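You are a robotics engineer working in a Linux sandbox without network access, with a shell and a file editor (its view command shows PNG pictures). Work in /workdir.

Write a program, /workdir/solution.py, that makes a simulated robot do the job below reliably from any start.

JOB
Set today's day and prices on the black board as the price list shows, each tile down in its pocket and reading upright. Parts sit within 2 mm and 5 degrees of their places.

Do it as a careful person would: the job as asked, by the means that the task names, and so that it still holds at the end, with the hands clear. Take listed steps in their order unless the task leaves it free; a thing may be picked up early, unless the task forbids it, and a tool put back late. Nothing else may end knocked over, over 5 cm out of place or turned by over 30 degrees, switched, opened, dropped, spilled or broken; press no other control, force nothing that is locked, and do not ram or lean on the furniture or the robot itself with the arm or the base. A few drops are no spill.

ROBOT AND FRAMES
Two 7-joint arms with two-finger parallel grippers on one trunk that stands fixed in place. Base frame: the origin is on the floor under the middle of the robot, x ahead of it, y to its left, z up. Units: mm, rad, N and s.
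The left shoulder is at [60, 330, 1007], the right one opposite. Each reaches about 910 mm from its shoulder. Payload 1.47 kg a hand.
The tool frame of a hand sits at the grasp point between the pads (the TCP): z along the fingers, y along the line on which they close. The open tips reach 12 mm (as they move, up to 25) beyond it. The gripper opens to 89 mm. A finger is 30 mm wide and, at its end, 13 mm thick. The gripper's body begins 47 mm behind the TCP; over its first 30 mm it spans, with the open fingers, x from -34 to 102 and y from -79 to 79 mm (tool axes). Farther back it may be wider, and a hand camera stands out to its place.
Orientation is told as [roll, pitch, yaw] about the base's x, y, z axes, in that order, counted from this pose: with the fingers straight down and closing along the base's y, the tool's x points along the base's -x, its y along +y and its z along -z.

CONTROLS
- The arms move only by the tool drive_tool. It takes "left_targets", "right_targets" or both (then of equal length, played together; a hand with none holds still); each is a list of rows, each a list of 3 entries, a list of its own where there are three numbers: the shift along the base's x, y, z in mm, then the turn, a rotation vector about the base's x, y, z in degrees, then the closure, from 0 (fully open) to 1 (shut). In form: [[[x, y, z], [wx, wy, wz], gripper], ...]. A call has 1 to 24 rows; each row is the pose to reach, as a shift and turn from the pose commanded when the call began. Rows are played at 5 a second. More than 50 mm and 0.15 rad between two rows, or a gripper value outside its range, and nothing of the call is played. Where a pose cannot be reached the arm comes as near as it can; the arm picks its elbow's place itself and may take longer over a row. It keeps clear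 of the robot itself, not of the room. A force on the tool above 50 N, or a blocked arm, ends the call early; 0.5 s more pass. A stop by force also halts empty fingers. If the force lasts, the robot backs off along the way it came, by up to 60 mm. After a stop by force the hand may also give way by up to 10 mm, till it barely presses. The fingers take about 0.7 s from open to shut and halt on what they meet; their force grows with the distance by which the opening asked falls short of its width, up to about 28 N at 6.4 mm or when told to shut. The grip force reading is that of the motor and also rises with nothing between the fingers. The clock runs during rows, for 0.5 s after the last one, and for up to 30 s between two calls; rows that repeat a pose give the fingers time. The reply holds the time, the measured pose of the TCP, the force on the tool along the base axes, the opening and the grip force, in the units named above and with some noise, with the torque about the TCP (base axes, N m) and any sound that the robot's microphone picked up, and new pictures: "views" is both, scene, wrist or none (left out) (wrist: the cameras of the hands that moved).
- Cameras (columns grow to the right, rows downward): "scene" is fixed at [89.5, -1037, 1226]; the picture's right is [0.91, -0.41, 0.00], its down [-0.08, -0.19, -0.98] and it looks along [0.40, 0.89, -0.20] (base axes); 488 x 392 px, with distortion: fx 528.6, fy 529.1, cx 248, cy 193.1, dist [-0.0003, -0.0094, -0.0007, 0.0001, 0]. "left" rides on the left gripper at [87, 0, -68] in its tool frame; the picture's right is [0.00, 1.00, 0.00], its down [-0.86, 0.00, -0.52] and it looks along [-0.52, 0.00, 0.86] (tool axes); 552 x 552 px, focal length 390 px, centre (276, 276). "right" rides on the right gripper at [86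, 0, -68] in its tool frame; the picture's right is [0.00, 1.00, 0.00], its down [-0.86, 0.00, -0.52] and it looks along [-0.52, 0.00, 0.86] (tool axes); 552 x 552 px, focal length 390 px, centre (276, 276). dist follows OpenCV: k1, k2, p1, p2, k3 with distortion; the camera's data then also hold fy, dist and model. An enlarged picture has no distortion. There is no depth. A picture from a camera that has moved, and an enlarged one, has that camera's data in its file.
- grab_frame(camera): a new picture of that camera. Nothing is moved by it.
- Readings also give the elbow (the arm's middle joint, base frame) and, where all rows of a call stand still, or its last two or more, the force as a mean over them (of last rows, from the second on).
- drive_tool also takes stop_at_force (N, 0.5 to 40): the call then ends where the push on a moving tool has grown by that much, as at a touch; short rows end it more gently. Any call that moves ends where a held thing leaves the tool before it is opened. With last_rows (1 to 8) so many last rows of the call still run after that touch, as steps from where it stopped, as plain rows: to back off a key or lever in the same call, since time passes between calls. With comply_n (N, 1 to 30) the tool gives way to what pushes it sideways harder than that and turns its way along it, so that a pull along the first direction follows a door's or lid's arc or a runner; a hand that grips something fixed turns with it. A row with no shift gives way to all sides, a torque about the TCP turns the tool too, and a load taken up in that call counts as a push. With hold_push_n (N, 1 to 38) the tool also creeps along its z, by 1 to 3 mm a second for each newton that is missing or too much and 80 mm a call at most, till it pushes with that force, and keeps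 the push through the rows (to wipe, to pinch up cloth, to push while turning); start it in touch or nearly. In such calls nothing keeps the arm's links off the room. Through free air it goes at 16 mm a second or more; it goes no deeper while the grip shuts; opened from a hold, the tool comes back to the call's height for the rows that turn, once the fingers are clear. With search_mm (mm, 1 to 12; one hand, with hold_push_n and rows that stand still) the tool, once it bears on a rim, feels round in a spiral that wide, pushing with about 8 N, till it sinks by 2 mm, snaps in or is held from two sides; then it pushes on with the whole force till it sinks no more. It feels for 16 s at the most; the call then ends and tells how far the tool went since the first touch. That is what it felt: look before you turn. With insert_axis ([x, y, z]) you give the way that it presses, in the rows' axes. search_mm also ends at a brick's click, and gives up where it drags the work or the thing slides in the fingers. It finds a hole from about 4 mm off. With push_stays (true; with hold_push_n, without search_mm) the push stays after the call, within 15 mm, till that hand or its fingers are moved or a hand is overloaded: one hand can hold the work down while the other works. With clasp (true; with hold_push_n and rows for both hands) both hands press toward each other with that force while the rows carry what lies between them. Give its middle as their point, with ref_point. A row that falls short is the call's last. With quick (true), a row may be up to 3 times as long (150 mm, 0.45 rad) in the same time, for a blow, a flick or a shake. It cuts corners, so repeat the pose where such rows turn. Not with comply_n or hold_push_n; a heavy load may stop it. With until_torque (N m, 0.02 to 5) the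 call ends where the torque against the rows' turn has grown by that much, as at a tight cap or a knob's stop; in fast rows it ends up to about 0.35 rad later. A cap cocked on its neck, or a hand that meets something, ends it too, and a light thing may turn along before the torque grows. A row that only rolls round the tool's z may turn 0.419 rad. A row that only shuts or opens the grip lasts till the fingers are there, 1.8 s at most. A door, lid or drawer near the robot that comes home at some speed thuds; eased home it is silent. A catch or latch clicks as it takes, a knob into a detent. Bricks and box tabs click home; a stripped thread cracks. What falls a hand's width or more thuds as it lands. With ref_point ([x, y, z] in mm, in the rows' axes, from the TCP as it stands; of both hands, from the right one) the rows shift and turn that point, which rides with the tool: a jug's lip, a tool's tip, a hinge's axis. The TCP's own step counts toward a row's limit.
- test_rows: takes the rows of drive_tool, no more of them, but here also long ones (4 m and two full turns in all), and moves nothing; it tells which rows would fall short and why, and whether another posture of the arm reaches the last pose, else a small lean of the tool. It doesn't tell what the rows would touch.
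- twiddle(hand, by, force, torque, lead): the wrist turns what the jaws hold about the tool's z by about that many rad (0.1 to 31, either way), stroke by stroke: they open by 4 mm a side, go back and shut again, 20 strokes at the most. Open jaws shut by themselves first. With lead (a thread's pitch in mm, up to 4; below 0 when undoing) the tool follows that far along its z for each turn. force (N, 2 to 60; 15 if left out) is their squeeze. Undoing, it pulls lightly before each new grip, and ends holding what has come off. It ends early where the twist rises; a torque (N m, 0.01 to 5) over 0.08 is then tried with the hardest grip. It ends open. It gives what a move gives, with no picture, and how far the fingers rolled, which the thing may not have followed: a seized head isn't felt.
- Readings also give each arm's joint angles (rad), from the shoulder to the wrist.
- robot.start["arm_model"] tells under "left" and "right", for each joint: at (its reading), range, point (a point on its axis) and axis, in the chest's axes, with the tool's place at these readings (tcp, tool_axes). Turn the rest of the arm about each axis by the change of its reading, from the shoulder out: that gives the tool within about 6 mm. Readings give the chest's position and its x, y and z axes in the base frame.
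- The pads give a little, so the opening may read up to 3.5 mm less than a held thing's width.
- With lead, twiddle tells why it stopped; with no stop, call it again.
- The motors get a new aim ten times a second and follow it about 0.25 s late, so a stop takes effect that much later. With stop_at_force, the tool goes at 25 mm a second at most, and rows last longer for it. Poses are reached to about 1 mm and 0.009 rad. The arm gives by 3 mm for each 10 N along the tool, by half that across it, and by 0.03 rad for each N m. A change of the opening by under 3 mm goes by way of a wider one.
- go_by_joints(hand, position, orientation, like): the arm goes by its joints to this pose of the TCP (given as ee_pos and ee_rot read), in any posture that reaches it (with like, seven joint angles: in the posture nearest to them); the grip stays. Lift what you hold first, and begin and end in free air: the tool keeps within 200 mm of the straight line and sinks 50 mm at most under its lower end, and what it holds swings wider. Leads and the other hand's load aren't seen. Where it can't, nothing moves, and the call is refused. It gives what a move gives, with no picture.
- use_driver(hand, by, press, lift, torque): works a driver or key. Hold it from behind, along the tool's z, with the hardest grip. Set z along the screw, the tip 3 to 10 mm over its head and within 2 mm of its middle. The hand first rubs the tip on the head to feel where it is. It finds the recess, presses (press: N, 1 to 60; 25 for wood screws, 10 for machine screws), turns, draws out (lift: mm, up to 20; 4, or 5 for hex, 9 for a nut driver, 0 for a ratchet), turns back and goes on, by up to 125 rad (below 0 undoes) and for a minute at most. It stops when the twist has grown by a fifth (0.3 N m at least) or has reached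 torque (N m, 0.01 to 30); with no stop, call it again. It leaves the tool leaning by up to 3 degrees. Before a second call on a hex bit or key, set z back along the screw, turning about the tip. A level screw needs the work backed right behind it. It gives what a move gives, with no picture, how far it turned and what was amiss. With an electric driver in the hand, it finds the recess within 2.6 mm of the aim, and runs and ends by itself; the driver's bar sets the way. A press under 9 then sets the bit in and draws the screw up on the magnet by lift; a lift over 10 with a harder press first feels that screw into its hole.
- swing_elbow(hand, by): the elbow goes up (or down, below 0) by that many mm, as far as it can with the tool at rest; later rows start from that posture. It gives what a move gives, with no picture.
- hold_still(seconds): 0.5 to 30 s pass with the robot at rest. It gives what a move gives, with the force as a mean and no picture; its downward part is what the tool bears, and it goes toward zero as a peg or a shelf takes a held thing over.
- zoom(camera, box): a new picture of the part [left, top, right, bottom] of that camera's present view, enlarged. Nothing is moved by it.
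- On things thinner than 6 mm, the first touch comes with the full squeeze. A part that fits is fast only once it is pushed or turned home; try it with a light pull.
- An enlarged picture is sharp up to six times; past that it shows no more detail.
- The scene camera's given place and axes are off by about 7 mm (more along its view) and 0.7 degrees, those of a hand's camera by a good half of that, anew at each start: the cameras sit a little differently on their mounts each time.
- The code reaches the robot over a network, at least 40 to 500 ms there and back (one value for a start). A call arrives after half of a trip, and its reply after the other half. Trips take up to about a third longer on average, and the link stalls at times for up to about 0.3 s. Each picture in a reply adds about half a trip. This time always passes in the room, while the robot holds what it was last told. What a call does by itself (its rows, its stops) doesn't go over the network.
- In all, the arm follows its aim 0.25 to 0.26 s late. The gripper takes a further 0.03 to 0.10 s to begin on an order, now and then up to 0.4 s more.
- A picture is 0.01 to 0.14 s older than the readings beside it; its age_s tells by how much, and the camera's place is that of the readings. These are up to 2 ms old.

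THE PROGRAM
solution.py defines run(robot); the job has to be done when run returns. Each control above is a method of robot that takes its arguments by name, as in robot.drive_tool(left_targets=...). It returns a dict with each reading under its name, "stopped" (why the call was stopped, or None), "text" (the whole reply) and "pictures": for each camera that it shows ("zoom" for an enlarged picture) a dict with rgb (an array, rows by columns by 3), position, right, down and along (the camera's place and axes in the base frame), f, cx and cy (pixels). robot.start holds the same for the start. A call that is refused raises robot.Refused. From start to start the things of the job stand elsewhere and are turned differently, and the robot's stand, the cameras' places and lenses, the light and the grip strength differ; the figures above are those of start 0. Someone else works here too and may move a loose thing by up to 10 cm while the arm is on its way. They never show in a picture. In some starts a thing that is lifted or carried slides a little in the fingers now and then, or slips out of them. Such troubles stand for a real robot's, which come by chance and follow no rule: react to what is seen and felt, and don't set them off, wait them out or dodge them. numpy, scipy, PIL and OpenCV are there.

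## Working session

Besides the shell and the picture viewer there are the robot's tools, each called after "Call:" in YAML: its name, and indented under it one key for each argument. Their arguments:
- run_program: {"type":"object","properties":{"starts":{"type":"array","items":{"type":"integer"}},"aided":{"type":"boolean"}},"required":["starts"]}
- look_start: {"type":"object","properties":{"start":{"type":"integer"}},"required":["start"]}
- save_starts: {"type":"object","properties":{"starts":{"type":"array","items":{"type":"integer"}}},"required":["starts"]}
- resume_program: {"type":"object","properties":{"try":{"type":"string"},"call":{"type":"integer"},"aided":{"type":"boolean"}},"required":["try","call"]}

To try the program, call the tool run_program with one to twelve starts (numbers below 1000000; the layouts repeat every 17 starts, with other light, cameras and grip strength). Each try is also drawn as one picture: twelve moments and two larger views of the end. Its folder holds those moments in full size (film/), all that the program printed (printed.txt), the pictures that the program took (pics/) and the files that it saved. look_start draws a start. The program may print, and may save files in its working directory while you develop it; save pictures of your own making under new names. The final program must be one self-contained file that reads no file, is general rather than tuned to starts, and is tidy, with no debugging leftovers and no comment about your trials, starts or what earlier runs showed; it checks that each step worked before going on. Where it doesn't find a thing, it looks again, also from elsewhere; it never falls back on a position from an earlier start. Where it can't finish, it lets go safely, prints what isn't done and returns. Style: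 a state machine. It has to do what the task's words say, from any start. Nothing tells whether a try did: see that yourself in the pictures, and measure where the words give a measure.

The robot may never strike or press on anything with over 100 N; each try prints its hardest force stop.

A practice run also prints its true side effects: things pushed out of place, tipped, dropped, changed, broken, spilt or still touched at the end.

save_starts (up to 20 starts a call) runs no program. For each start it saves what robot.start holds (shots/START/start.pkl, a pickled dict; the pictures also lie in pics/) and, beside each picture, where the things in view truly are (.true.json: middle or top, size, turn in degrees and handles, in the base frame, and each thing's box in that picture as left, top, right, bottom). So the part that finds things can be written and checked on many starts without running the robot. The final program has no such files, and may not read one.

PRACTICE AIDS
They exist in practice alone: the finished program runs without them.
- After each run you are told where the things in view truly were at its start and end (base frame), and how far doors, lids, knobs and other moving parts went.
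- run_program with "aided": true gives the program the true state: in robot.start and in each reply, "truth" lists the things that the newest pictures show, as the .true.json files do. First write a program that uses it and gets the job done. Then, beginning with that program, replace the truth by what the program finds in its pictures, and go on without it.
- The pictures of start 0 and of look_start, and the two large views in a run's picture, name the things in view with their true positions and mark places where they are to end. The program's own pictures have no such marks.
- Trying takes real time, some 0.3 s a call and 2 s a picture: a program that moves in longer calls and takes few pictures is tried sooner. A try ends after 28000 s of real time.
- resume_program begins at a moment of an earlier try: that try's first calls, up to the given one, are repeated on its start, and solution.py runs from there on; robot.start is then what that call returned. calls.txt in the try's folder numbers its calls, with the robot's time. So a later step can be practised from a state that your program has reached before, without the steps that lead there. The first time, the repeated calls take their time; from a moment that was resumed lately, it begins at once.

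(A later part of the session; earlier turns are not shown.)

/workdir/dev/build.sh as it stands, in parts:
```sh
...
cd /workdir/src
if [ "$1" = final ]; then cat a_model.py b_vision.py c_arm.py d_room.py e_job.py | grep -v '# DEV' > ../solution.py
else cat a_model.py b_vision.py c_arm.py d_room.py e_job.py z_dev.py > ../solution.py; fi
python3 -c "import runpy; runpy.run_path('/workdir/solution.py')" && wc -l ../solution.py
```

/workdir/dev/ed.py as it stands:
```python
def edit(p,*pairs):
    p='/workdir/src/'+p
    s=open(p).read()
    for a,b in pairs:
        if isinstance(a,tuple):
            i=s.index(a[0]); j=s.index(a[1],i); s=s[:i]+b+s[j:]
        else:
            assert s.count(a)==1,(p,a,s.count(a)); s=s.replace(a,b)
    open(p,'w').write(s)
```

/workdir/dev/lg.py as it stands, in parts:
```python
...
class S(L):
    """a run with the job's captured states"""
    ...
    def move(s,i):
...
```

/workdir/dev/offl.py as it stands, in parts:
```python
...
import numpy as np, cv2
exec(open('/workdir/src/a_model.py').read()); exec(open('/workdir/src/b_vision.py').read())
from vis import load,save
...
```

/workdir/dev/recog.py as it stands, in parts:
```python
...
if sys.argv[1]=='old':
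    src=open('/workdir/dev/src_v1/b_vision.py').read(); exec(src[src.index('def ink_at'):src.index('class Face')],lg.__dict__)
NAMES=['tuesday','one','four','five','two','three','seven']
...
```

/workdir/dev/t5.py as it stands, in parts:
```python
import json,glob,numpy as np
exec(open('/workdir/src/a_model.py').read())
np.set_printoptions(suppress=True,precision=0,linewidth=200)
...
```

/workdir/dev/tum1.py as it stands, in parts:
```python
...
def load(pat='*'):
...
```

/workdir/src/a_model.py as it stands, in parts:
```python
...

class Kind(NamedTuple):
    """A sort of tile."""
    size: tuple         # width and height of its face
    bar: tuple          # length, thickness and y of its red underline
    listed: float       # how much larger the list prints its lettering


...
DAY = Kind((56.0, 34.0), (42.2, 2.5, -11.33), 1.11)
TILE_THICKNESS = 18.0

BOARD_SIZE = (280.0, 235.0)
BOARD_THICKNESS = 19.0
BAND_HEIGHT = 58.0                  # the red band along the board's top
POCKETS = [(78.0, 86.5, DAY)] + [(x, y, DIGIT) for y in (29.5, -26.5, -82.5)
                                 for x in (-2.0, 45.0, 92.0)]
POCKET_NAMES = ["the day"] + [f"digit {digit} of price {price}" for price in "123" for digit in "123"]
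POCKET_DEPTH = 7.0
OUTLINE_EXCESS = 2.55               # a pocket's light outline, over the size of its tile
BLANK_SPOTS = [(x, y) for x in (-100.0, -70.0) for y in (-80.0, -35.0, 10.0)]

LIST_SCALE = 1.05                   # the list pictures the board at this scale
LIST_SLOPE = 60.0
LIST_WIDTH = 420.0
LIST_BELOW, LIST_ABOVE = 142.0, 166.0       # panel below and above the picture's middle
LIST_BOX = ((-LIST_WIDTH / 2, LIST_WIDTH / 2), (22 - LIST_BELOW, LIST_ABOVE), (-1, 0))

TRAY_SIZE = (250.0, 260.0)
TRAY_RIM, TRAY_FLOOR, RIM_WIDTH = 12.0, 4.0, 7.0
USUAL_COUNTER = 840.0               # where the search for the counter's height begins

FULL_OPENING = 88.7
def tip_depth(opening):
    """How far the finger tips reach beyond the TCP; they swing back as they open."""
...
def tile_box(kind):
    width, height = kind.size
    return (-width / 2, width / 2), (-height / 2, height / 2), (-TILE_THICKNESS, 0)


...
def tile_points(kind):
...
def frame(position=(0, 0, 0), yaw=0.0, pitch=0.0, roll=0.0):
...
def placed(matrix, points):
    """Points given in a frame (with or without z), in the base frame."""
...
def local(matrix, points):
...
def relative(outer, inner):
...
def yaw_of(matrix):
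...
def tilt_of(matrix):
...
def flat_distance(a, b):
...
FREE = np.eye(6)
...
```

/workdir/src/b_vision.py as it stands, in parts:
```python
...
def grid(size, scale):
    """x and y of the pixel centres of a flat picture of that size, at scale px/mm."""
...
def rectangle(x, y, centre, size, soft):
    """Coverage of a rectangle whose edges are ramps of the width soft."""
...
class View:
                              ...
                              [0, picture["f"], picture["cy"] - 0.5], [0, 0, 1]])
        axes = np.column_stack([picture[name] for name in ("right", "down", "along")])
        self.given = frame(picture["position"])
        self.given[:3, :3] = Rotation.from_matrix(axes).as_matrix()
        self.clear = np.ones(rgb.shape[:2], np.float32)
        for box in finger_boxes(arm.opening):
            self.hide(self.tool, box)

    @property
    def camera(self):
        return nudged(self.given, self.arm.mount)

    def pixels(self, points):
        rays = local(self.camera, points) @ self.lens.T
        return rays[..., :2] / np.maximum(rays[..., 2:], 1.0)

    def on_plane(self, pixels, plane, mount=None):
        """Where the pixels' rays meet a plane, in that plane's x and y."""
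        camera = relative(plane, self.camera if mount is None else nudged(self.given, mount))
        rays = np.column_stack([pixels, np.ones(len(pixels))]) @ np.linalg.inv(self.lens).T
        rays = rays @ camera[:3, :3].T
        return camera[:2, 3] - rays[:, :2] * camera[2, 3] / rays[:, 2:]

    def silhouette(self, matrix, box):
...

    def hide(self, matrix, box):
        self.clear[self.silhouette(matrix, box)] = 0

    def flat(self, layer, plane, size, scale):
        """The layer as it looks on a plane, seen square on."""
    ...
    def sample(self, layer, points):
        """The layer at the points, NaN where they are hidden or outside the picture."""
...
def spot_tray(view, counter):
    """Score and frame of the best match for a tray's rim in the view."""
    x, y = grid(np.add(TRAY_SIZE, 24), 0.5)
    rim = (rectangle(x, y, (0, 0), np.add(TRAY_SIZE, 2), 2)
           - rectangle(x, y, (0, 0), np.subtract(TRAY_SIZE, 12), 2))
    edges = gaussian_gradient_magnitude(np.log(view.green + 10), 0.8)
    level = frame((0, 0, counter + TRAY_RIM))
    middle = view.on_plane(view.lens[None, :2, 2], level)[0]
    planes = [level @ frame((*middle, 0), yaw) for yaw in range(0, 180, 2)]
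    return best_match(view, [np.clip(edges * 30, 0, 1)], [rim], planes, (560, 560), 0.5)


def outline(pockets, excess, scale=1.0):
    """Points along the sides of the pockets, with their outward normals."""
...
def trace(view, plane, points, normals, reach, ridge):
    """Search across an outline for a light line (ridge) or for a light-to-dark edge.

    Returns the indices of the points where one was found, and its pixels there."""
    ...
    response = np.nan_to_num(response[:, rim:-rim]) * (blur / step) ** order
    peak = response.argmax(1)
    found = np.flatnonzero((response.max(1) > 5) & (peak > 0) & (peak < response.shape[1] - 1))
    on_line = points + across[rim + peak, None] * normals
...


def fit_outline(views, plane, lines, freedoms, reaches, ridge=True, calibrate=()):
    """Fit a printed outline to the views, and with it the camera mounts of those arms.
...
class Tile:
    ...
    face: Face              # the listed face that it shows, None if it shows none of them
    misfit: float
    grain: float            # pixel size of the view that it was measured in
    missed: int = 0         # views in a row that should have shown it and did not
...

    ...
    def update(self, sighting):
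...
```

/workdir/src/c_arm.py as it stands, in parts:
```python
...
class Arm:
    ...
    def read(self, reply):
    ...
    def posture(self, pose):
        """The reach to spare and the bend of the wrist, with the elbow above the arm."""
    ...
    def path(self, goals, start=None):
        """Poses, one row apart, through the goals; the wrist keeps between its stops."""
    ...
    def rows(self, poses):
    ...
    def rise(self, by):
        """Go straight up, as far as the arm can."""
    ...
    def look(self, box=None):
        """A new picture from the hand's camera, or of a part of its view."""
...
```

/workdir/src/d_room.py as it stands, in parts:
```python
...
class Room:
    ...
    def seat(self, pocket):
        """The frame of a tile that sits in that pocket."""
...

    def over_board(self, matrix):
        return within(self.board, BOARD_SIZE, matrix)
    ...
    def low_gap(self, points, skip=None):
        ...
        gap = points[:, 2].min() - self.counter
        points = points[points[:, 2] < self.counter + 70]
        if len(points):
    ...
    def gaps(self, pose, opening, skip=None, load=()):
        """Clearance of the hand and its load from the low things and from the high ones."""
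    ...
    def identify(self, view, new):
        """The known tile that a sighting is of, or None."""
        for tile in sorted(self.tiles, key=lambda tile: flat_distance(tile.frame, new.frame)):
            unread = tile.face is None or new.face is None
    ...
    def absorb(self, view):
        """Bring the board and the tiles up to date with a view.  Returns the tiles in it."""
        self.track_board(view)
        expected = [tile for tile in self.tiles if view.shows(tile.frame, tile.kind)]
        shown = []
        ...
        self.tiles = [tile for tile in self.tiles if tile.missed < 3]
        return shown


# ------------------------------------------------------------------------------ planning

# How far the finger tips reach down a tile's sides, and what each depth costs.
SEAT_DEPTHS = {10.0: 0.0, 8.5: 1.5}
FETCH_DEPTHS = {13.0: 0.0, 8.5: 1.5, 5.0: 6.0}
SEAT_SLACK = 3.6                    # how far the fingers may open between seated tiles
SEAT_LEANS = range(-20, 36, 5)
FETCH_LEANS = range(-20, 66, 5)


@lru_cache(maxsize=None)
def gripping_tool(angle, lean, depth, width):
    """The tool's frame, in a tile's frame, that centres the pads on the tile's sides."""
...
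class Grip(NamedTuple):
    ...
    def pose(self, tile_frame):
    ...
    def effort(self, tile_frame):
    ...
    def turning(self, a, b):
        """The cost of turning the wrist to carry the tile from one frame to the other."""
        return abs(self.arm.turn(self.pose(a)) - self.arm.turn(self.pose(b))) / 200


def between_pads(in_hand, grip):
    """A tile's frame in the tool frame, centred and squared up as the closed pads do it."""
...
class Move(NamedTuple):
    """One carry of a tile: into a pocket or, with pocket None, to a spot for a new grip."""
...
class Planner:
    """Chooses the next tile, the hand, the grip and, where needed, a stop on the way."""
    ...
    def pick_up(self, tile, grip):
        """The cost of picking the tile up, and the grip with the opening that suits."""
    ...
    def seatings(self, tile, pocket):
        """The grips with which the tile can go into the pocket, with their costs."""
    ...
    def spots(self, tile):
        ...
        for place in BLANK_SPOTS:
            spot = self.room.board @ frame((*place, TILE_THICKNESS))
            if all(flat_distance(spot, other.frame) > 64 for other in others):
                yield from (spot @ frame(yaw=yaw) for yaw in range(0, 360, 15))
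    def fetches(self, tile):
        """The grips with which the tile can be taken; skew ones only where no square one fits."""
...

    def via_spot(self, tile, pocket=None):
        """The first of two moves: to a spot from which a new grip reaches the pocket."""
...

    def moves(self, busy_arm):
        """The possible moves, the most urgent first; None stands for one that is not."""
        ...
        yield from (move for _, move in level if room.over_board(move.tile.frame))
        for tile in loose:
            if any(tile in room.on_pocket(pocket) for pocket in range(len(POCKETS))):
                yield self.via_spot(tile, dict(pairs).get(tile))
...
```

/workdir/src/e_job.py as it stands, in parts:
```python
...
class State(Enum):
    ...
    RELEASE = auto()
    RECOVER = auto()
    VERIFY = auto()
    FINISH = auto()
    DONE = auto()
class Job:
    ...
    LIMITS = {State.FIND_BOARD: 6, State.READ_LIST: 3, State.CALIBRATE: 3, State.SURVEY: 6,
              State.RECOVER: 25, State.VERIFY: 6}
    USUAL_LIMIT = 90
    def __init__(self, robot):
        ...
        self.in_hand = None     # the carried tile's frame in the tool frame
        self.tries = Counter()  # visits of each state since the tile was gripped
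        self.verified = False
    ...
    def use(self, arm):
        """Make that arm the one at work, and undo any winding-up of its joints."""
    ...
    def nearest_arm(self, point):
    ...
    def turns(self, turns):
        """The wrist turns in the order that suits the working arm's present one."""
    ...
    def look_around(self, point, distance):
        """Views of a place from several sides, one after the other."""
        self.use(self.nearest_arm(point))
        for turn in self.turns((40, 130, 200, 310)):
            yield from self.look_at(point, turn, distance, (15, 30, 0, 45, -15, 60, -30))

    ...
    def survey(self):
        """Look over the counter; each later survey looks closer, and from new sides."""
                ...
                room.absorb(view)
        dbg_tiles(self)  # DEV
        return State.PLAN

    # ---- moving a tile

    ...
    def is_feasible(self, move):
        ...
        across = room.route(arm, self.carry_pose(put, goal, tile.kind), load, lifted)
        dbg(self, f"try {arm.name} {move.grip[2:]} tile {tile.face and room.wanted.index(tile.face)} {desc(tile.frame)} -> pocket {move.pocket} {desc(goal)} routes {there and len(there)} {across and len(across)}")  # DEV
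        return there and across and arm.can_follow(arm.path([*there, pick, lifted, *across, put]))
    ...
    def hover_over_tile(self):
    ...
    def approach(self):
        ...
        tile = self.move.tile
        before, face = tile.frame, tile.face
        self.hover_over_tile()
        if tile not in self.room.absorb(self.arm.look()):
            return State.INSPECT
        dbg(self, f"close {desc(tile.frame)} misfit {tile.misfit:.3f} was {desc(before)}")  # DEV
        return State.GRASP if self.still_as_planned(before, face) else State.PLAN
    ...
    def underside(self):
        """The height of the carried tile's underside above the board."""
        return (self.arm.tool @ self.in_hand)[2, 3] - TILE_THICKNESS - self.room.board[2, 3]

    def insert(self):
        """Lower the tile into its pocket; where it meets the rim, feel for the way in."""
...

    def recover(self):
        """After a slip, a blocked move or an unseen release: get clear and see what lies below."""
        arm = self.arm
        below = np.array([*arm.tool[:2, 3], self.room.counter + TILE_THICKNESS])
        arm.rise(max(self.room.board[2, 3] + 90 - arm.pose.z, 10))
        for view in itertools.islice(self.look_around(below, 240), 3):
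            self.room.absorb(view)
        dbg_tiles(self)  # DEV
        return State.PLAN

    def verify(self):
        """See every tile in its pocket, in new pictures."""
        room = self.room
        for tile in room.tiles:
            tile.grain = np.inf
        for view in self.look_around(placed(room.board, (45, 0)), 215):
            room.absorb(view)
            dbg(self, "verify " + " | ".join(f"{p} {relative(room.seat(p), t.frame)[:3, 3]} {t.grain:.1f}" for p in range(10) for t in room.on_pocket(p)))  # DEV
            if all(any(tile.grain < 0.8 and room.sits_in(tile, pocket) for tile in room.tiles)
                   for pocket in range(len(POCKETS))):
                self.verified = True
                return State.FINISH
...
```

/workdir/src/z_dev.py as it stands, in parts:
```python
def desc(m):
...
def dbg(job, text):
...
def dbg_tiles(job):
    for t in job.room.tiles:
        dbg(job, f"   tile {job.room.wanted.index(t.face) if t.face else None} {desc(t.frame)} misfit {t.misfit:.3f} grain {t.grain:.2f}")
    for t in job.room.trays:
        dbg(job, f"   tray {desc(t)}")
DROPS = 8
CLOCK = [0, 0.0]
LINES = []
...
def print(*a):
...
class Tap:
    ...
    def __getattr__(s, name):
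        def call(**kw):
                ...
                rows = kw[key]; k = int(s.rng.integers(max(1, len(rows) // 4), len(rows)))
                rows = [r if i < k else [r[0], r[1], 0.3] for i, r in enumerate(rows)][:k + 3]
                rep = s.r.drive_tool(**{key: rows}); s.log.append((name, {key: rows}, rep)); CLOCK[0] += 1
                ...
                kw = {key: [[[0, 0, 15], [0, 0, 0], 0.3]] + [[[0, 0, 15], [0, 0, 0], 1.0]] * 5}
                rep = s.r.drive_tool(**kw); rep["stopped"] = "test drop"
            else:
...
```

```bash
cd /workdir; cp -r src dev/src_v2; cd dev; python3 - <<'E'
from ed import edit
edit('a_model.py',
(('class Kind(NamedTuple):','BOARD_SIZE ='),'''TILE_THICKNESS = 18.0


class Kind(NamedTuple):
    """A sort of tile, as it lies."""
    size: tuple             # width and height of its top
    bar: tuple = None       # length, thickness and y of the red underline; None on a blank top
    listed: float = 1.0     # how much larger the list prints its lettering
    thickness: float = TILE_THICKNESS

    @property
    def tumbled(self):
        """The same tile face down, on its long side and on its end."""
        short, long = sorted(self.size)
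        return (Kind((short, long)), Kind((TILE_THICKNESS, long), thickness=short),
                Kind((TILE_THICKNESS, short), thickness=long))


DIGIT = Kind((30.0, 40.0), (21.4, 3.3, -13.55), 1.135)
DAY = Kind((56.0, 34.0), (42.2, 2.5, -11.33), 1.11)

'''),
('(-height / 2, height / 2), (-TILE_THICKNESS, 0)','(-height / 2, height / 2), (-kind.thickness, 0)'),
)
edit('b_vision.py',
('''    def hide(self, matrix, box):
''','''    @property
    def edges(self):
        return np.clip(30 * gaussian_gradient_magnitude(np.log(self.green + 10), 0.8), 0, 1)

    def hide(self, matrix, box):
'''),
('''    edges = gaussian_gradient_magnitude(np.log(view.green + 10), 0.8)
''',''),
('[np.clip(edges * 30, 0, 1)], [rim]','[view.edges], [rim]'),
('or for a light-to-dark edge.','or for an edge, best light-to-dark.'),
('''    peak = response.argmax(1)
''','''    if not ridge:
        response = np.maximum(response, -0.6 * response)
    peak = response.argmax(1)
'''),
('''    @property
    def bar(self):
        return self.frame @''','''    @property
    def tumbled(self):
        """Whether it lies face down, or on a side with its print toward its frame's x."""
        return self.kind.bar is None

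    @property
    def bar(self):
        return self.frame @'''),
('''    misfit: float
    grain: float            #''','''    misfit: float = 1.0
    grain: float = np.inf   #'''),
)
s=open('/workdir/src/b_vision.py').read().rstrip('\n')+'''


def blank_tops(views, kind, ground):
    """Score and frame of the best match for such a tile's light, blank top at each height."""
    area, scale = (320, 320), 0.5
    x, y = grid(area, scale)
    around = grid(np.add(kind.size, 12), scale)
    border, core = (rectangle(*around, (0, 0), np.add(kind.size, excess), 2).astype(np.float32)
                    for excess in (4, -9))
    border -= rectangle(*around, (0, 0), np.subtract(kind.size, 4), 2)
    layers = [cv2.GaussianBlur(np.dstack([view.clear, view.green, view.edges]), (0, 0), 1.2)
              for view in views]

    def match(plane):
        flats = np.array([view.flat(layer, plane, area, scale) for view, layer in zip(views, layers)])
        clear, green, edges = flats[..., 0] > 0.9, flats[..., 1], flats[..., 2]
        darkest = np.where(clear, green, 255).min(0) * (clear.sum(0) > 1)
        edges = (edges * clear).sum(0) / np.maximum(clear.sum(0), 2)
        score = (cv2.filter2D(edges, -1, (border - border.mean()) / border.sum())
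                 * cv2.erode(darkest, np.uint8(core > 0.5)))
        best = np.unravel_index(score.argmax(), score.shape)
        return score[best], plane @ frame((x[best], y[best], 0))

    return [max((match(ground @ frame((0, 0, kind.thickness + height), yaw))
                 for yaw in range(0, 180, 10)), key=lambda found: found[0])
            for height in range(0, 29, 4)]


def is_blank(view, top, kind):
    """Whether the view shows no print on that top."""
    green = view.sample(view.green, placed(top, np.dstack(grid(np.subtract(kind.size, 7), 0.5))))
    green = green[np.isfinite(green)]
    return len(green) < 20 or np.percentile(green, 5) > 0.6 * np.percentile(green, 95)


def print_shown(views, top, kind):
    """How clearly the views show a red bar on a tile's side toward x; below 0 if it is blank."""
    side = top @ frame((kind.size[0] / 2, 0, -kind.thickness / 2), pitch=90)
    points = placed(side, np.dstack(grid((kind.thickness - 5, kind.size[1] - 5), 1.0)))
    evidence = 0.0
    for view in views:
        eye, red = local(side, view.camera[:3, 3]), view.sample(view.red, points)
        facing = eye[2] / np.linalg.norm(eye)
        if facing > 0.12 and np.isfinite(red).all():
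            evidence += facing * (np.percentile(red, 97) - np.median(red) - 0.08)
    return evidence


def spot_tumbled(views, kinds, ground):
    """What may be tiles of these kinds on that ground, print not up; the likeliest first."""
    guesses = [(*found, lying) for kind in kinds for lying in kind.tumbled
               for found in blank_tops(views, lying, ground)]
    found = []
    for _, guess, kind in sorted(guesses, key=lambda guess: -guess[0])[:8]:
        fits = [fit_outline(views, guess @ frame(pitch=pitch, roll=roll), outline([(0, 0, kind)], -0.6),
                            FREE, (4, 2.5, 1.5), ridge=False)
                for pitch, roll in ((0, 0), (20, 0), (-20, 0), (0, 20), (0, -20))]
        top, share, count = max(fits, key=lambda fit: fit[2])
        if share > 0.72 and count > 30 and all(is_blank(view, top, kind) for view in views):
            if tilt_of(top) < 5.5:
                top = frame(top[:3, 3], yaw_of(top))
            ways = top, top @ frame(yaw=180)
            if kind.thickness == TILE_THICKNESS:        # either side may come up: take the near one
                top = min(ways, key=lambda way: way[0, 0])
            else:
                top = max(ways, key=lambda way: print_shown(views, way, kind))
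            found.append((share, Tile(top, kind, None)))
    return [tile for _, tile in sorted(found, key=lambda pair: -pair[0])]

'''
open('/workdir/src/b_vision.py','w').write(s)
edit('d_room.py',
('points[:, 2] < self.counter + 70','points[:, 2] < self.counter + 85'),
('''    def over_board(self, matrix):''','''    def face_up_tiles(self):
        return [tile for tile in self.tiles if not tile.tumbled]

    def missing(self):
        """The listed faces for which no tile is known."""
        return Counter(self.wanted) - Counter(tile.face for tile in self.tiles)

    def over_board(self, matrix):'''),
('for tile in sorted(self.tiles, key=lambda tile: flat_distance(tile.frame, new.frame)):','for tile in sorted(self.face_up_tiles(), key=lambda tile: flat_distance(tile.frame, new.frame)):'),
('expected = [tile for tile in self.tiles if view.shows','expected = [tile for tile in self.face_up_tiles() if view.shows'),
('''        return shown

''','''        return shown

    def absorb_tumbled(self, views, place):
        """Look near a place for a missing tile that lies face down or on a side."""
        ground = frame((*place[:2], self.counter))
        former = [tile for tile in self.tiles if tile.tumbled and flat_distance(tile.frame, ground) < 160]
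        self.tiles = [tile for tile in self.tiles if tile not in former]
        for new in spot_tumbled(views, {face.kind for face in self.missing()}, ground):
            if not self.over_board(new.frame) or new.frame[2, 3] > self.board[2, 3] + 8:
                new.failed.update(*(tile.failed for tile in former
                                    if flat_distance(tile.frame, new.frame) < 8))
                self.tiles.append(new)
                break

'''),
('''FETCH_LEANS = range(-20, 66, 5)
''','''FETCH_LEANS = range(-20, 66, 5)
TIP_MARGIN = 3.0                    # how far the tips stay above the ground when a tile is turned over
'''),
('''def between_pads(in_hand, grip):''','''class EdgeGrip(Grip):
    """A slanting grip that leaves a tile's underside free, and its side away from x too."""

    def tool(self, tile_frame):
        centred = super().tool(np.eye(4))
        tips = placed(centred, [(x, 0, tip_depth(self.width)) for x in (-15, 15)])
        shift = TIP_MARGIN - self.kind.size[0] / 2 - tips[:, 0].min()
        return tile_frame @ frame((shift, 0, 0)) @ centred


def between_pads(in_hand, grip):'''),
('frame((*place, TILE_THICKNESS))\n            if all','frame((*place, tile.kind.thickness))\n            if all'),
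(('    def via_spot(self','    def moves(self'),'''    def to_spot(self, tile, spots, legs):
        """The cheapest move to one of the spots, where a grip of each leg has to fit.

        A leg is a list of costs with grips, and the tile's frame at its other end."""
        options = []
        for spot in spots:
            chosen = [min(((cost + grip.effort(spot) + grip.turning(spot, end), grip)
                           for cost, grip in choices),
                          key=lambda leg: leg[0], default=(np.inf, None)) for choices, end in legs]
            options.append((sum(cost for cost, _ in chosen), spot, [grip for _, grip in chosen]))
        for cost, spot, grips in sorted(options, key=lambda option: option[0]):
            if cost < np.inf and all(self.cost(grip._replace(slack=12.0), spot, tile) < np.inf
                                     for grip in grips):
                return Move(tile, grips[0], relative(self.room.board, spot))
        return None

    def via_spot(self, tile, pocket=None):
        """The first of two moves: to a spot from which a new grip reaches the pocket."""
        legs = [(self.fetches(tile), tile.frame)]
        if pocket is not None:
            legs.append((self.seatings(tile, pocket), self.room.seat(pocket)))
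        return self.to_spot(tile, self.spots(tile), legs)

    def turn_over(self, tile):
        """A quarter turn of a tumbled tile, or else a move to where there is room for one."""
        kind, spots = tile.kind, list(self.spots(tile))
        grips = [EdgeGrip(arm, kind, angle, lean - angle / 2, min(kind.thickness - TIP_MARGIN, 26))
                 for arm in self.arms for angle in (0, 180) for lean in (55, 60, 65)]
        picks = [pick for pick in (self.pick_up(tile, grip) for grip in grips) if pick[0] < 6]
        quarter = frame((-kind.thickness / 2, 0, kind.size[0] / 2 - kind.thickness), pitch=-90)
        return (self.to_spot(tile, [spot @ quarter for spot in spots], [(picks, tile.frame)])
                or self.to_spot(tile, spots, [(self.fetches(tile), tile.frame),
                                              ([(0.0, grip) for grip in grips], None)]))

'''),
('''        return abs(self.arm.turn(self.pose(a))''','''        if b is None:
            return 0.0
        return abs(self.arm.turn(self.pose(a))'''),
('''        for tile in loose:
            if any(tile in room.on_pocket''','''        yield from (self.turn_over(tile) for tile in loose if tile.tumbled)
        for tile in loose:
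            if any(tile in room.on_pocket'''),
)
edit('e_job.py',
('''    RECOVER = auto()
''','''    RECOVER = auto()
    SEARCH = auto()
'''),
('State.RECOVER: 25,','State.RECOVER: 40,'),
('''        self.tries = Counter()  #''','''        self.lost_at = None     # where a tile was last lost sight of
        self.tries = Counter()  #'''),
('''        """Views of a place from several sides, one after the other."""
        self.use(self.nearest_arm(point))
        for turn in self.turns((40, 130, 200, 310)):
''','''        """Views of a place from several sides, which are new ones after each survey."""
        self.use(self.nearest_arm(point))
        shift = 35 * (self.visits[State.SURVEY] - 1)
        for turn in self.turns(30 + (turn + shift) % 300 for turn in (10, 100, 170, 280)):
'''),
('''        dbg_tiles(self)  # DEV
        return State.PLAN

    # ---- moving a tile''','''        dbg_tiles(self)  # DEV
        return State.SEARCH if self.lost_at is not None and room.missing() else State.PLAN

    # ---- moving a tile'''),
('''        self.hover_over_tile()
        if tile not in self.room.absorb(self.arm.look()):''','''        self.hover_over_tile()
        if tile.tumbled:
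            return State.GRASP
        if tile not in self.room.absorb(self.arm.look()):'''),
('''        before, face = tile.frame, tile.face
        for view in self.look_around(before[:3, 3], 240):''','''        before, face = tile.frame, tile.face
        if tile.tumbled:
            return State.RECOVER
        for view in self.look_around(before[:3, 3], 240):'''),
('''        return (self.arm.tool @ self.in_hand)[2, 3] - TILE_THICKNESS - self.room.board[2, 3]''',
'''        top = self.arm.tool @ self.in_hand
        return placed(top, tile_points(self.move.tile.kind))[:, 2].min() - self.room.board[2, 3]'''),
(('    def recover(self):','    def verify(self):'),'''    def recover(self):
        """After a slip, a blocked move or an unseen release: get clear and note the place."""
        arm = self.arm
        self.lost_at = np.array([*arm.tool[:2, 3], self.room.counter + TILE_THICKNESS])
        arm.rise(max(self.room.board[2, 3] + 90 - arm.pose.z, 10))
        return State.SEARCH

    def search(self):
        """See what lies where a tile was lost sight of, whichever way up."""
        room, views = self.room, []
        for view in self.look_around(self.lost_at, 240):
            room.absorb(view)
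            views.append(view)
            if len(views) > 1 and not room.missing():
                break
        if len(views) > 1:
            room.absorb_tumbled(views, self.lost_at)
        dbg_tiles(self)  # DEV
        return State.PLAN

'''),
)
E
cat > tum5.py <<'E'
import sys; sys.path.insert(0,'/workdir/dev')
from tum1 import *
for name,g,views,room,T in load(sys.argv[1]):
    t0=time.time()
    for v in views: v.hide(room.sheet,LIST_BOX)
    place=views[0].on_plane(views[0].lens[None,:2,2],frame((0,0,858)))[0]
    odd=[t for t in T if t['tilt']>60 and np.hypot(*(t['centre'][:2]-place))<150]
    room.missing=lambda:[room.wanted[1]]
    room.absorb_tumbled(views,place)
    got=[t for t in room.tiles if t.tumbled]
    if got or odd:
        print(name[4:],g[0],f'{time.time()-t0:.1f}s',[(t['centre'],t['tilt'],t['yaw']) for t in odd],[(t.kind.size,desc(t.frame),[round(print_shown(views,t.frame@frame(yaw=a),t.kind),3) for a in(0,180)]) for t in got],flush=True)
E
cd ..; (python3 dev/tum5.py '015_start[23][239]*' > /tmp/m0.txt &  python3 dev/tum5.py '015_start3[456]*' > /tmp/m1.txt; wait); cat /tmp/m0.txt /tmp/m1.txt
```

```text
start22 135 12.7s [([663.0, -249.0, 859.0], 90, -118.0)] [((18.0, 40.0), '(664.0 -248.0 873.7 y-153.0 t0.0)', [0.0, np.float64(-0.044)])]
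start22 218 9.2s [([663.0, -249.0, 859.0], 90, -150.0)] [((18.0, 40.0), '(664.3 -247.9 873.6 y-152.8 t0.0)', [np.float64(0.104), 0.0])]
start22 233 10.5s [([663.0, -249.0, 859.0], 90, -151.0), ([569.0, -206.0, 856.0], 157, 0.0)] [((18.0, 40.0), '(664.3 -247.7 874.1 y-152.7 t0.0)', [np.float64(0.084), 0.0])]
start29 111 7.9s [([617.0, 302.0, 853.0], 180, -26.0)] [((30.0, 40.0), '(616.4 300.9 861.4 y154.0 t0.0)', [0.0, np.float64(-0.037)])]
start29 139 10.0s [([561.0, -81.0, 849.0], 180, 98.0)] [((30.0, 40.0), '(560.7 -81.4 856.6 y98.2 t0.0)', [np.float64(-0.027), 0.0])]
start29 167 14.9s [([561.0, -81.0, 849.0], 180, 98.0)] []
start29 210 9.6s [([617.0, 302.0, 853.0], 180, -26.0)] [((30.0, 40.0), '(616.4 301.4 860.8 y154.1 t0.0)', [0.0, np.float64(-0.012)])]
start33 170 9.4s [([546.0, -151.0, 860.0], 90, -171.0)] [((18.0, 30.0), '(545.1 -152.9 878.9 y-80.8 t0.0)', [0.0, np.float64(-0.026)])]
start33 206 12.8s [([546.0, -151.0, 860.0], 90, -171.0)] [((18.0, 30.0), '(544.8 -152.7 878.9 y-80.2 t0.0)', [0.0, np.float64(-0.068)])]
start35 157 10.1s [([590.0, -343.0, 864.0], 90, 85.0)] [((18.0, 30.0), '(591.5 -342.4 883.9 y175.7 t0.0)', [np.float64(-0.008), np.float64(-0.025)])]
```

```bash
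cd /workdir/dev; python3 - <<'E'
from ed import edit
edit('z_dev.py',
('DROPS = 8','DROPS = 3\nTUMBLE = True'),
(('                rows = [r if i < k','                rep = s.r.drive_tool(**kw); rep["stopped"]'),'''                rows = rows[:k] if TUMBLE else [r if i < k else [r[0], r[1], 0.3] for i, r in enumerate(rows)][:k + 3]
                rep = s.r.drive_tool(**{key: rows}); s.log.append((name, {key: rows}, rep)); CLOCK[0] += 1
                LINES.append(f"      TEST DROP at row {k} of {len(kw[key])}")
                kw = {key: [[[0, 0, 15], [0, 0, 0], 0.3]] + [[[0, 0, 15], [0, 0, 0], 1.0]] * 5}
                if TUMBLE:
                    r, p, y = np.degrees(rep[key[:-7] + "ee_rot"]); axis = frame((0, 0, 0), y, p, r)[:3, 1]
                    turn, up = s.rng.uniform(45, 70) - p, s.rng.uniform(15, 70); n = 10
                    go = [[[0, 0, up * i / n], (axis * turn * i / n).tolist(), 1.0] for i in range(1, n + 1)]
                    kw = {key: go + [[*go[-1][:2], 0.2]] * 4 + [[[0, 0, up], g[1], 1.0] for g in go[::-1]]}
'''),
('''        dbg(job, f"   tile {job.room.wanted.index(t.face) if t.face else None} {desc''','''        dbg(job, f"   tile {job.room.wanted.index(t.face) if t.face else None} {'TUMBLED ' + str(t.kind.size) if t.tumbled else ''} {desc'''),
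)
edit('e_job.py',('dbg(self, f"try {arm.name} {move.grip[2:]}','dbg(self, f"try {arm.name} {type(move.grip).__name__} {move.grip[2:]}'))
E
./build.sh; cat > tum6.py <<'E'
import sys; sys.path.insert(0,'/workdir/dev')
from tum1 import *
for pat in ('015_start22_135','015_start29_111','015_start29_139','015_start33_170','015_start35_157'):
  for name,g,views,room,T in load(pat):
    place=views[0].on_plane(views[0].lens[None,:2,2],frame((0,0,858)))[0]
    room.missing=lambda:[room.wanted[1]]
    room.absorb_tumbled(views,place)
    t=[t for t in room.tiles if t.tumbled][0]
    s=S(name); pl=Planner(room,list(s.arms.values()))
    for k in range(3):
        t0=time.time(); m=pl.turn_over(t)
        if not m: print(name,'none'); break
        goal=room.board@m.place; a,b=m.grip.pose(t.frame),m.grip.pose(goal)
        print(name,t.kind.size,desc(t.frame),type(m.grip).__name__,m.grip.arm.name,m.grip[2:],np.round(a),np.round(b),np.round([m.grip.arm.turn(a),m.grip.arm.turn(b)]),np.round(m.grip.arm.posture(a)),np.round(m.grip.arm.posture(b)),'low',(placed(goal,tile_points(t.kind))[:,2].min()-room.board[2,3]).round(2),np.round(room.gaps(a,m.grip.width+m.grip.slack,t),1),np.round(room.gaps(b,m.grip.width+12,t),1),f'{time.time()-t0:.1f}s')
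        if isinstance(m.grip,EdgeGrip): break
        t.frame=goal
E
python3 tum6.py
```

```text
1904 ../solution.py
015_start22 (18.0, 40.0) (664.0 -248.0 873.7 y-153.0 t0.0) Grip right (0, 0, 13.0, 12.0) [ 664. -248.  885. -153.    0.] [ 561.   71.  900. -123.    0.] [199. 199.] [101.  61.] [66. 67.] low 0.0 [10.1 68.8] [ 18.6 180.3] 4.7s
015_start22 (18.0, 40.0) (561.4 71.1 889.2 y-122.6 t0.0) EdgeGrip left (180, -25.0, 26, 12.0) [552.  56. 891.  57. -25.] [569.  56. 886.  57.  65.] [86. 86.] [146.  58.] [83. 95.] low 0.0 [  5.4 184.5] [ 3.7 94.7] 0.6s
015_start29 (30.0, 40.0) (616.4 300.9 861.4 y154.0 t0.0) EdgeGrip left (180, -25.0, 15.0, 12.0) [606. 306. 875. -26. -25.] [588. 134. 886. -90.  65.] [337. 291.] [262.  17.] [ 34. 116.] low 0.0 [  2.8 136.2] [  2.7 124.4] 0.2s
015_start29 (30.0, 40.0) (560.7 -81.4 856.6 y98.2 t0.0) EdgeGrip right (180, -25.0, 15.0, 12.0) [559. -70. 870. -82. -25.] [639. 135. 886. -75.  65.] [251. 247.] [109.  70.] [39. 43.] low 0.0 [  0.5 159.9] [ 2.7 72.1] 0.4s
015_start33 (18.0, 30.0) (545.1 -152.9 878.9 y-80.8 t0.0) EdgeGrip right (0, 60.0, 26, 12.0) [ 549. -176.  878.  -81.   60.] [516. 114. 891. -56. -30.] [262. 260.] [197.  64.] [45. 80.] low 0.0 [  4.2 151.6] [  3.7 215.3] 0.5s
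015_start35 (18.0, 30.0) (591.5 -342.4 883.9 y175.7 t0.0) Grip right (90, 0, 13.0, 12.0) [ 592. -342.  895.  -94.    0.] [589.  44. 911. -65.   0.] [267. 260.] [174.  55.] [58. 70.] low 0.0 [  8.5 187.2] [ 26.8 204.4] 5.8s
015_start35 (18.0, 30.0) (588.9 43.8 899.2 y-154.6 t0.0) EdgeGrip left (180, -35.0, 26, 12.0) [570.  35. 902.  25. -35.] [604.  93. 889.  55.  55.] [55. 79.] [193.  32.] [54. 96.] low 0.0 [ 14.7 224.5] [  3.5 132.1] 0.8s
```

Call:
run_program:
  starts: [37,38,39,40]
  aided: true

```text
start 37: the program ran to its end; ended at 1301 s after 405 calls; force stops 0; side effects: price tile11 on the floor; picture: runs/016_start37/film.png
truly, at the start (base frame, mm): black price board middle [591.0, 36.0, 849.0], turned -90.0 degrees; tuesday tile middle [643.0, 420.0, 853.0], turned -84.0 degrees; number one tile middle [628.0, 275.0, 853.0], turned -93.0 degrees; number four tile middle [724.0, -332.0, 853.0], turned 2.0 degrees; number five tile middle [477.0, -345.0, 849.0], turned 164.0 degrees; number two tile middle [816.0, 395.0, 849.0], turned -76.0 degrees; number three tile middle [607.0, -424.0, 849.0], turned -124.0 degrees; number seven tile middle [476.0, 397.0, 849.0], turned 7.0 degrees; number two tile middle [748.0, -186.0, 853.0], turned -161.0 degrees; number five tile middle [702.0, 465.0, 853.0], turned -122.0 degrees; number four tile middle [557.0, -334.0, 853.0], turned -24.0 degrees; friday tile middle [570.0, -247.0, 853.0], turned -79.0 degrees; number eight tile middle [565.0, 301.0, 853.0], turned -6.0 degrees; number six tile middle [640.0, -291.0, 853.0], turned -80.0 degrees; grey parts tray middle [642.0, -245.0, 846.0], turned -90.0 degrees
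truly, at the end (base frame, mm): black price board middle [591.0, 36.0, 849.0], turned -90.0 degrees; tuesday tile middle [679.0, -41.0, 861.0], turned -90.0 degrees; number one tile middle [621.0, 38.0, 861.0], turned -89.0 degrees; number four tile middle [510.0, -56.0, 861.0], turned -89.0 degrees; number five tile middle [622.0, -55.0, 861.0], turned -90.0 degrees; number two tile middle [565.0, 38.0, 861.0], turned -90.0 degrees; number three tile middle [471.0, -364.0, 9.0], turned 39.0 degrees; number seven tile middle [566.0, -56.0, 861.0], turned -89.0 degrees; number two tile middle [510.0, 38.0, 861.0], turned -89.0 degrees; number five tile middle [510.0, -9.0, 861.0], turned -90.0 degrees; number four tile middle [622.0, -9.0, 861.0], turned -90.0 degrees; number eight tile middle [565.0, 301.0, 853.0], turned -6.0 degrees; green parts tray middle [642.0, 375.0, 846.0], turned -90.0 degrees; friday tile middle [570.0, -247.0, 853.0], turned -79.0 degrees; number six tile middle [640.0, -291.0, 853.0], turned -80.0 degrees; number zero tile middle [717.0, 333.0, 853.0], turned -75.0 degrees
58 CARRY: the tile slipped out of the fingers
76 CARRY: the tile slipped out of the fingers
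403 Giving up: SURVEY was tried too often.
405 Not done: digit 2 of price 2

start 38: the program ran to its end; ended at 1707 s after 508 calls; force stops 0; side effects: none; picture: runs/016_start38/film.png
truly, at the start (base frame, mm): black price board middle [669.0, 63.0, 849.0], turned 96.0 degrees; tuesday tile middle [673.0, 555.0, 849.0], turned -62.0 degrees; number one tile middle [678.0, 417.0, 853.0], turned -90.0 degrees; number four tile middle [915.0, -328.0, 849.0], turned -104.0 degrees; number five tile middle [645.0, -178.0, 853.0], turned 68.0 degrees; number two tile middle [856.0, 412.0, 849.0], turned -39.0 degrees; number three tile middle [533.0, -182.0, 849.0], turned -76.0 degrees; number seven tile middle [701.0, 295.0, 853.0], turned 78.0 degrees; number two tile middle [777.0, -267.0, 853.0], turned -120.0 degrees; number five tile middle [544.0, 394.0, 849.0], turned 2.0 degrees; number four tile middle [668.0, -348.0, 853.0], turned 88.0 degrees; number eight tile middle [615.0, 301.0, 853.0], turned -6.0 degrees
truly, at the end (base frame, mm): black price board middle [669.0, 63.0, 849.0], turned 96.0 degrees; tuesday tile middle [574.0, 131.0, 861.0], turned 96.0 degrees; number one tile middle [639.0, 57.0, 861.0], turned 96.0 degrees; number four tile middle [740.0, 163.0, 861.0], turned 96.0 degrees; number five tile middle [628.0, 151.0, 861.0], turned 96.0 degrees; number two tile middle [750.0, 70.0, 861.0], turned 97.0 degrees; number three tile middle [689.0, 111.0, 861.0], turned 96.0 degrees; number seven tile middle [684.0, 157.0, 861.0], turned 96.0 degrees; number two tile middle [694.0, 63.0, 861.0], turned 96.0 degrees; number five tile middle [745.0, 116.0, 861.0], turned 96.0 degrees; number four tile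 middle [634.0, 104.0, 861.0], turned 96.0 degrees; number eight tile middle [615.0, 301.0, 853.0], turned -6.0 degrees; green parts tray middle [692.0, 375.0, 846.0], turned -90.0 degrees; number six tile middle [690.0, -289.0, 853.0], turned -80.0 degrees; grey parts tray middle [692.0, -244.0, 846.0], turned -90.0 degrees
81 CARRY: the tile slipped out of the fingers
158 CARRY: the tile slipped out of the fingers
223 GRASP: the tile slipped out of the fingers
238 GRASP: the tile slipped out of the fingers
268 The fingers met something on their way down.
310 The fingers met something on their way down.
508 The day and all prices are set.

start 39: the program ran to its end; ended at 637 s after 236 calls; force stops 0; side effects: none; picture: runs/016_start39/film.png
truly, at the start (base frame, mm): black price board middle [635.0, -33.0, 849.0], turned -93.0 degrees; tuesday tile middle [643.0, 320.0, 853.0], turned -84.0 degrees; number one tile middle [570.0, 273.0, 853.0], turned -102.0 degrees; number four tile middle [717.0, -387.0, 853.0], turned -70.0 degrees; number five tile middle [610.0, -521.0, 849.0], turned -75.0 degrees; number two tile middle [794.0, 239.0, 849.0], turned 170.0 degrees; number three tile middle [487.0, -239.0, 849.0], turned -39.0 degrees; number seven tile middle [476.0, 287.0, 849.0], turned -12.0 degrees; number two tile middle [827.0, -372.0, 849.0], turned -121.0 degrees; number five tile middle [645.0, 246.0, 853.0], turned 6.0 degrees; number four tile middle [631.0, -267.0, 853.0], turned 58.0 degrees; number eight tile middle [565.0, 201.0, 853.0], turned -6.0 degrees; friday tile middle [570.0, -347.0, 853.0], turned -79.0 degrees; grey parts tray middle [642.0, -345.0, 846.0], turned -90.0 degrees; number six tile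 middle [640.0, -391.0, 853.0], turned -80.0 degrees; green parts tray middle [642.0, 275.0, 846.0], turned -90.0 degrees
truly, at the end (base frame, mm): black price board middle [635.0, -33.0, 849.0], turned -93.0 degrees; tuesday tile middle [718.0, -114.0, 861.0], turned -93.0 degrees; number one tile middle [666.0, -32.0, 861.0], turned -93.0 degrees; number four tile middle [663.0, -80.0, 861.0], turned -93.0 degrees; number five tile middle [661.0, -127.0, 861.0], turned -93.0 degrees; number two tile middle [553.0, -26.0, 861.0], turned -93.0 degrees; number three tile middle [607.0, -77.0, 861.0], turned -93.0 degrees; number seven tile middle [605.0, -123.0, 861.0], turned -92.0 degrees; number two tile middle [609.0, -30.0, 861.0], turned -92.0 degrees; number five tile middle [552.0, -74.0, 861.0], turned -92.0 degrees; number four tile middle [549.0, -121.0, 861.0], turned -93.0 degrees; friday tile middle [570.0, -347.0, 853.0], turned -79.0 degrees; number six tile middle [640.0, -391.0, 853.0], turned -80.0 degrees; grey parts tray middle [642.0, -345.0, 846.0], turned -90.0 degrees; green parts tray middle [645.0, 275.0, 846.0], turned -90.0 degrees; number eight tile middle [569.0, 201.0, 853.0], turned -6.0 degrees
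58 CARRY: the right hand did not get to [663. -79. 915. -93.   0.]
60 CARRY: the tile slipped out of the fingers
73 CARRY: the tile slipped out of the fingers
236 The day and all prices are set.

start 40: the program ran to its end; ended at 719 s after 243 calls; force stops 0; side effects: none; picture: runs/016_start40/film.png
truly, at the start (base frame, mm): black price board middle [587.0, 133.0, 849.0], turned -95.0 degrees; tuesday tile middle [704.0, 470.0, 853.0], turned 133.0 degrees; number one tile middle [483.0, 428.0, 849.0], turned -31.0 degrees; number four tile middle [703.0, -287.0, 853.0], turned -2.0 degrees; number five tile middle [578.0, -107.0, 853.0], turned -40.0 degrees; number two tile middle [804.0, 385.0, 849.0], turned 176.0 degrees; number three tile middle [700.0, -177.0, 853.0], turned -160.0 degrees; number seven tile middle [546.0, 410.0, 853.0], turned 121.0 degrees; number two tile middle [917.0, -208.0, 849.0], turned 78.0 degrees; number five tile middle [567.0, 497.0, 853.0], turned -82.0 degrees; number four tile middle [690.0, -115.0, 853.0], turned 47.0 degrees; friday tile middle [570.0, -197.0, 853.0], turned -79.0 degrees; number six tile middle [640.0, -241.0, 853.0], turned -80.0 degrees; grey parts tray middle [642.0, -195.0, 846.0], turned -90.0 degrees; number eight tile middle [565.0, 351.0, 853.0], turned -6.0 degrees
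truly, at the end (base frame, mm): black price board middle [587.0, 133.0, 849.0], turned -95.0 degrees; tuesday tile middle [666.0, 47.0, 861.0], turned -96.0 degrees; number one tile middle [617.0, 132.0, 861.0], turned -96.0 degrees; number four tile middle [496.0, 50.0, 861.0], turned -96.0 degrees; number five tile middle [608.0, 39.0, 861.0], turned -96.0 degrees; number two tile middle [505.0, 143.0, 861.0], turned -95.0 degrees; number three tile middle [557.0, 91.0, 861.0], turned -96.0 degrees; number seven tile middle [552.0, 43.0, 861.0], turned -95.0 degrees; number two tile middle [560.0, 138.0, 861.0], turned -96.0 degrees; number five tile middle [501.0, 97.0, 861.0], turned -95.0 degrees; number four tile middle [612.0, 86.0, 861.0], turned -96.0 degrees; number eight tile middle [565.0, 351.0, 853.0], turned -6.0 degrees; green parts tray middle [642.0, 425.0, 846.0], turned -90.0 degrees; number zero tile middle [717.0, 383.0, 853.0], turned -75.0 degrees; friday tile middle [570.0, -197.0, 853.0], turned -79.0 degrees; number six tile middle [640.0, -241.0, 853.0], turned -80.0 degrees
65 CARRY: the tile slipped out of the fingers
79 CARRY: the tile slipped out of the fingers
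243 The day and all prices are set.
```

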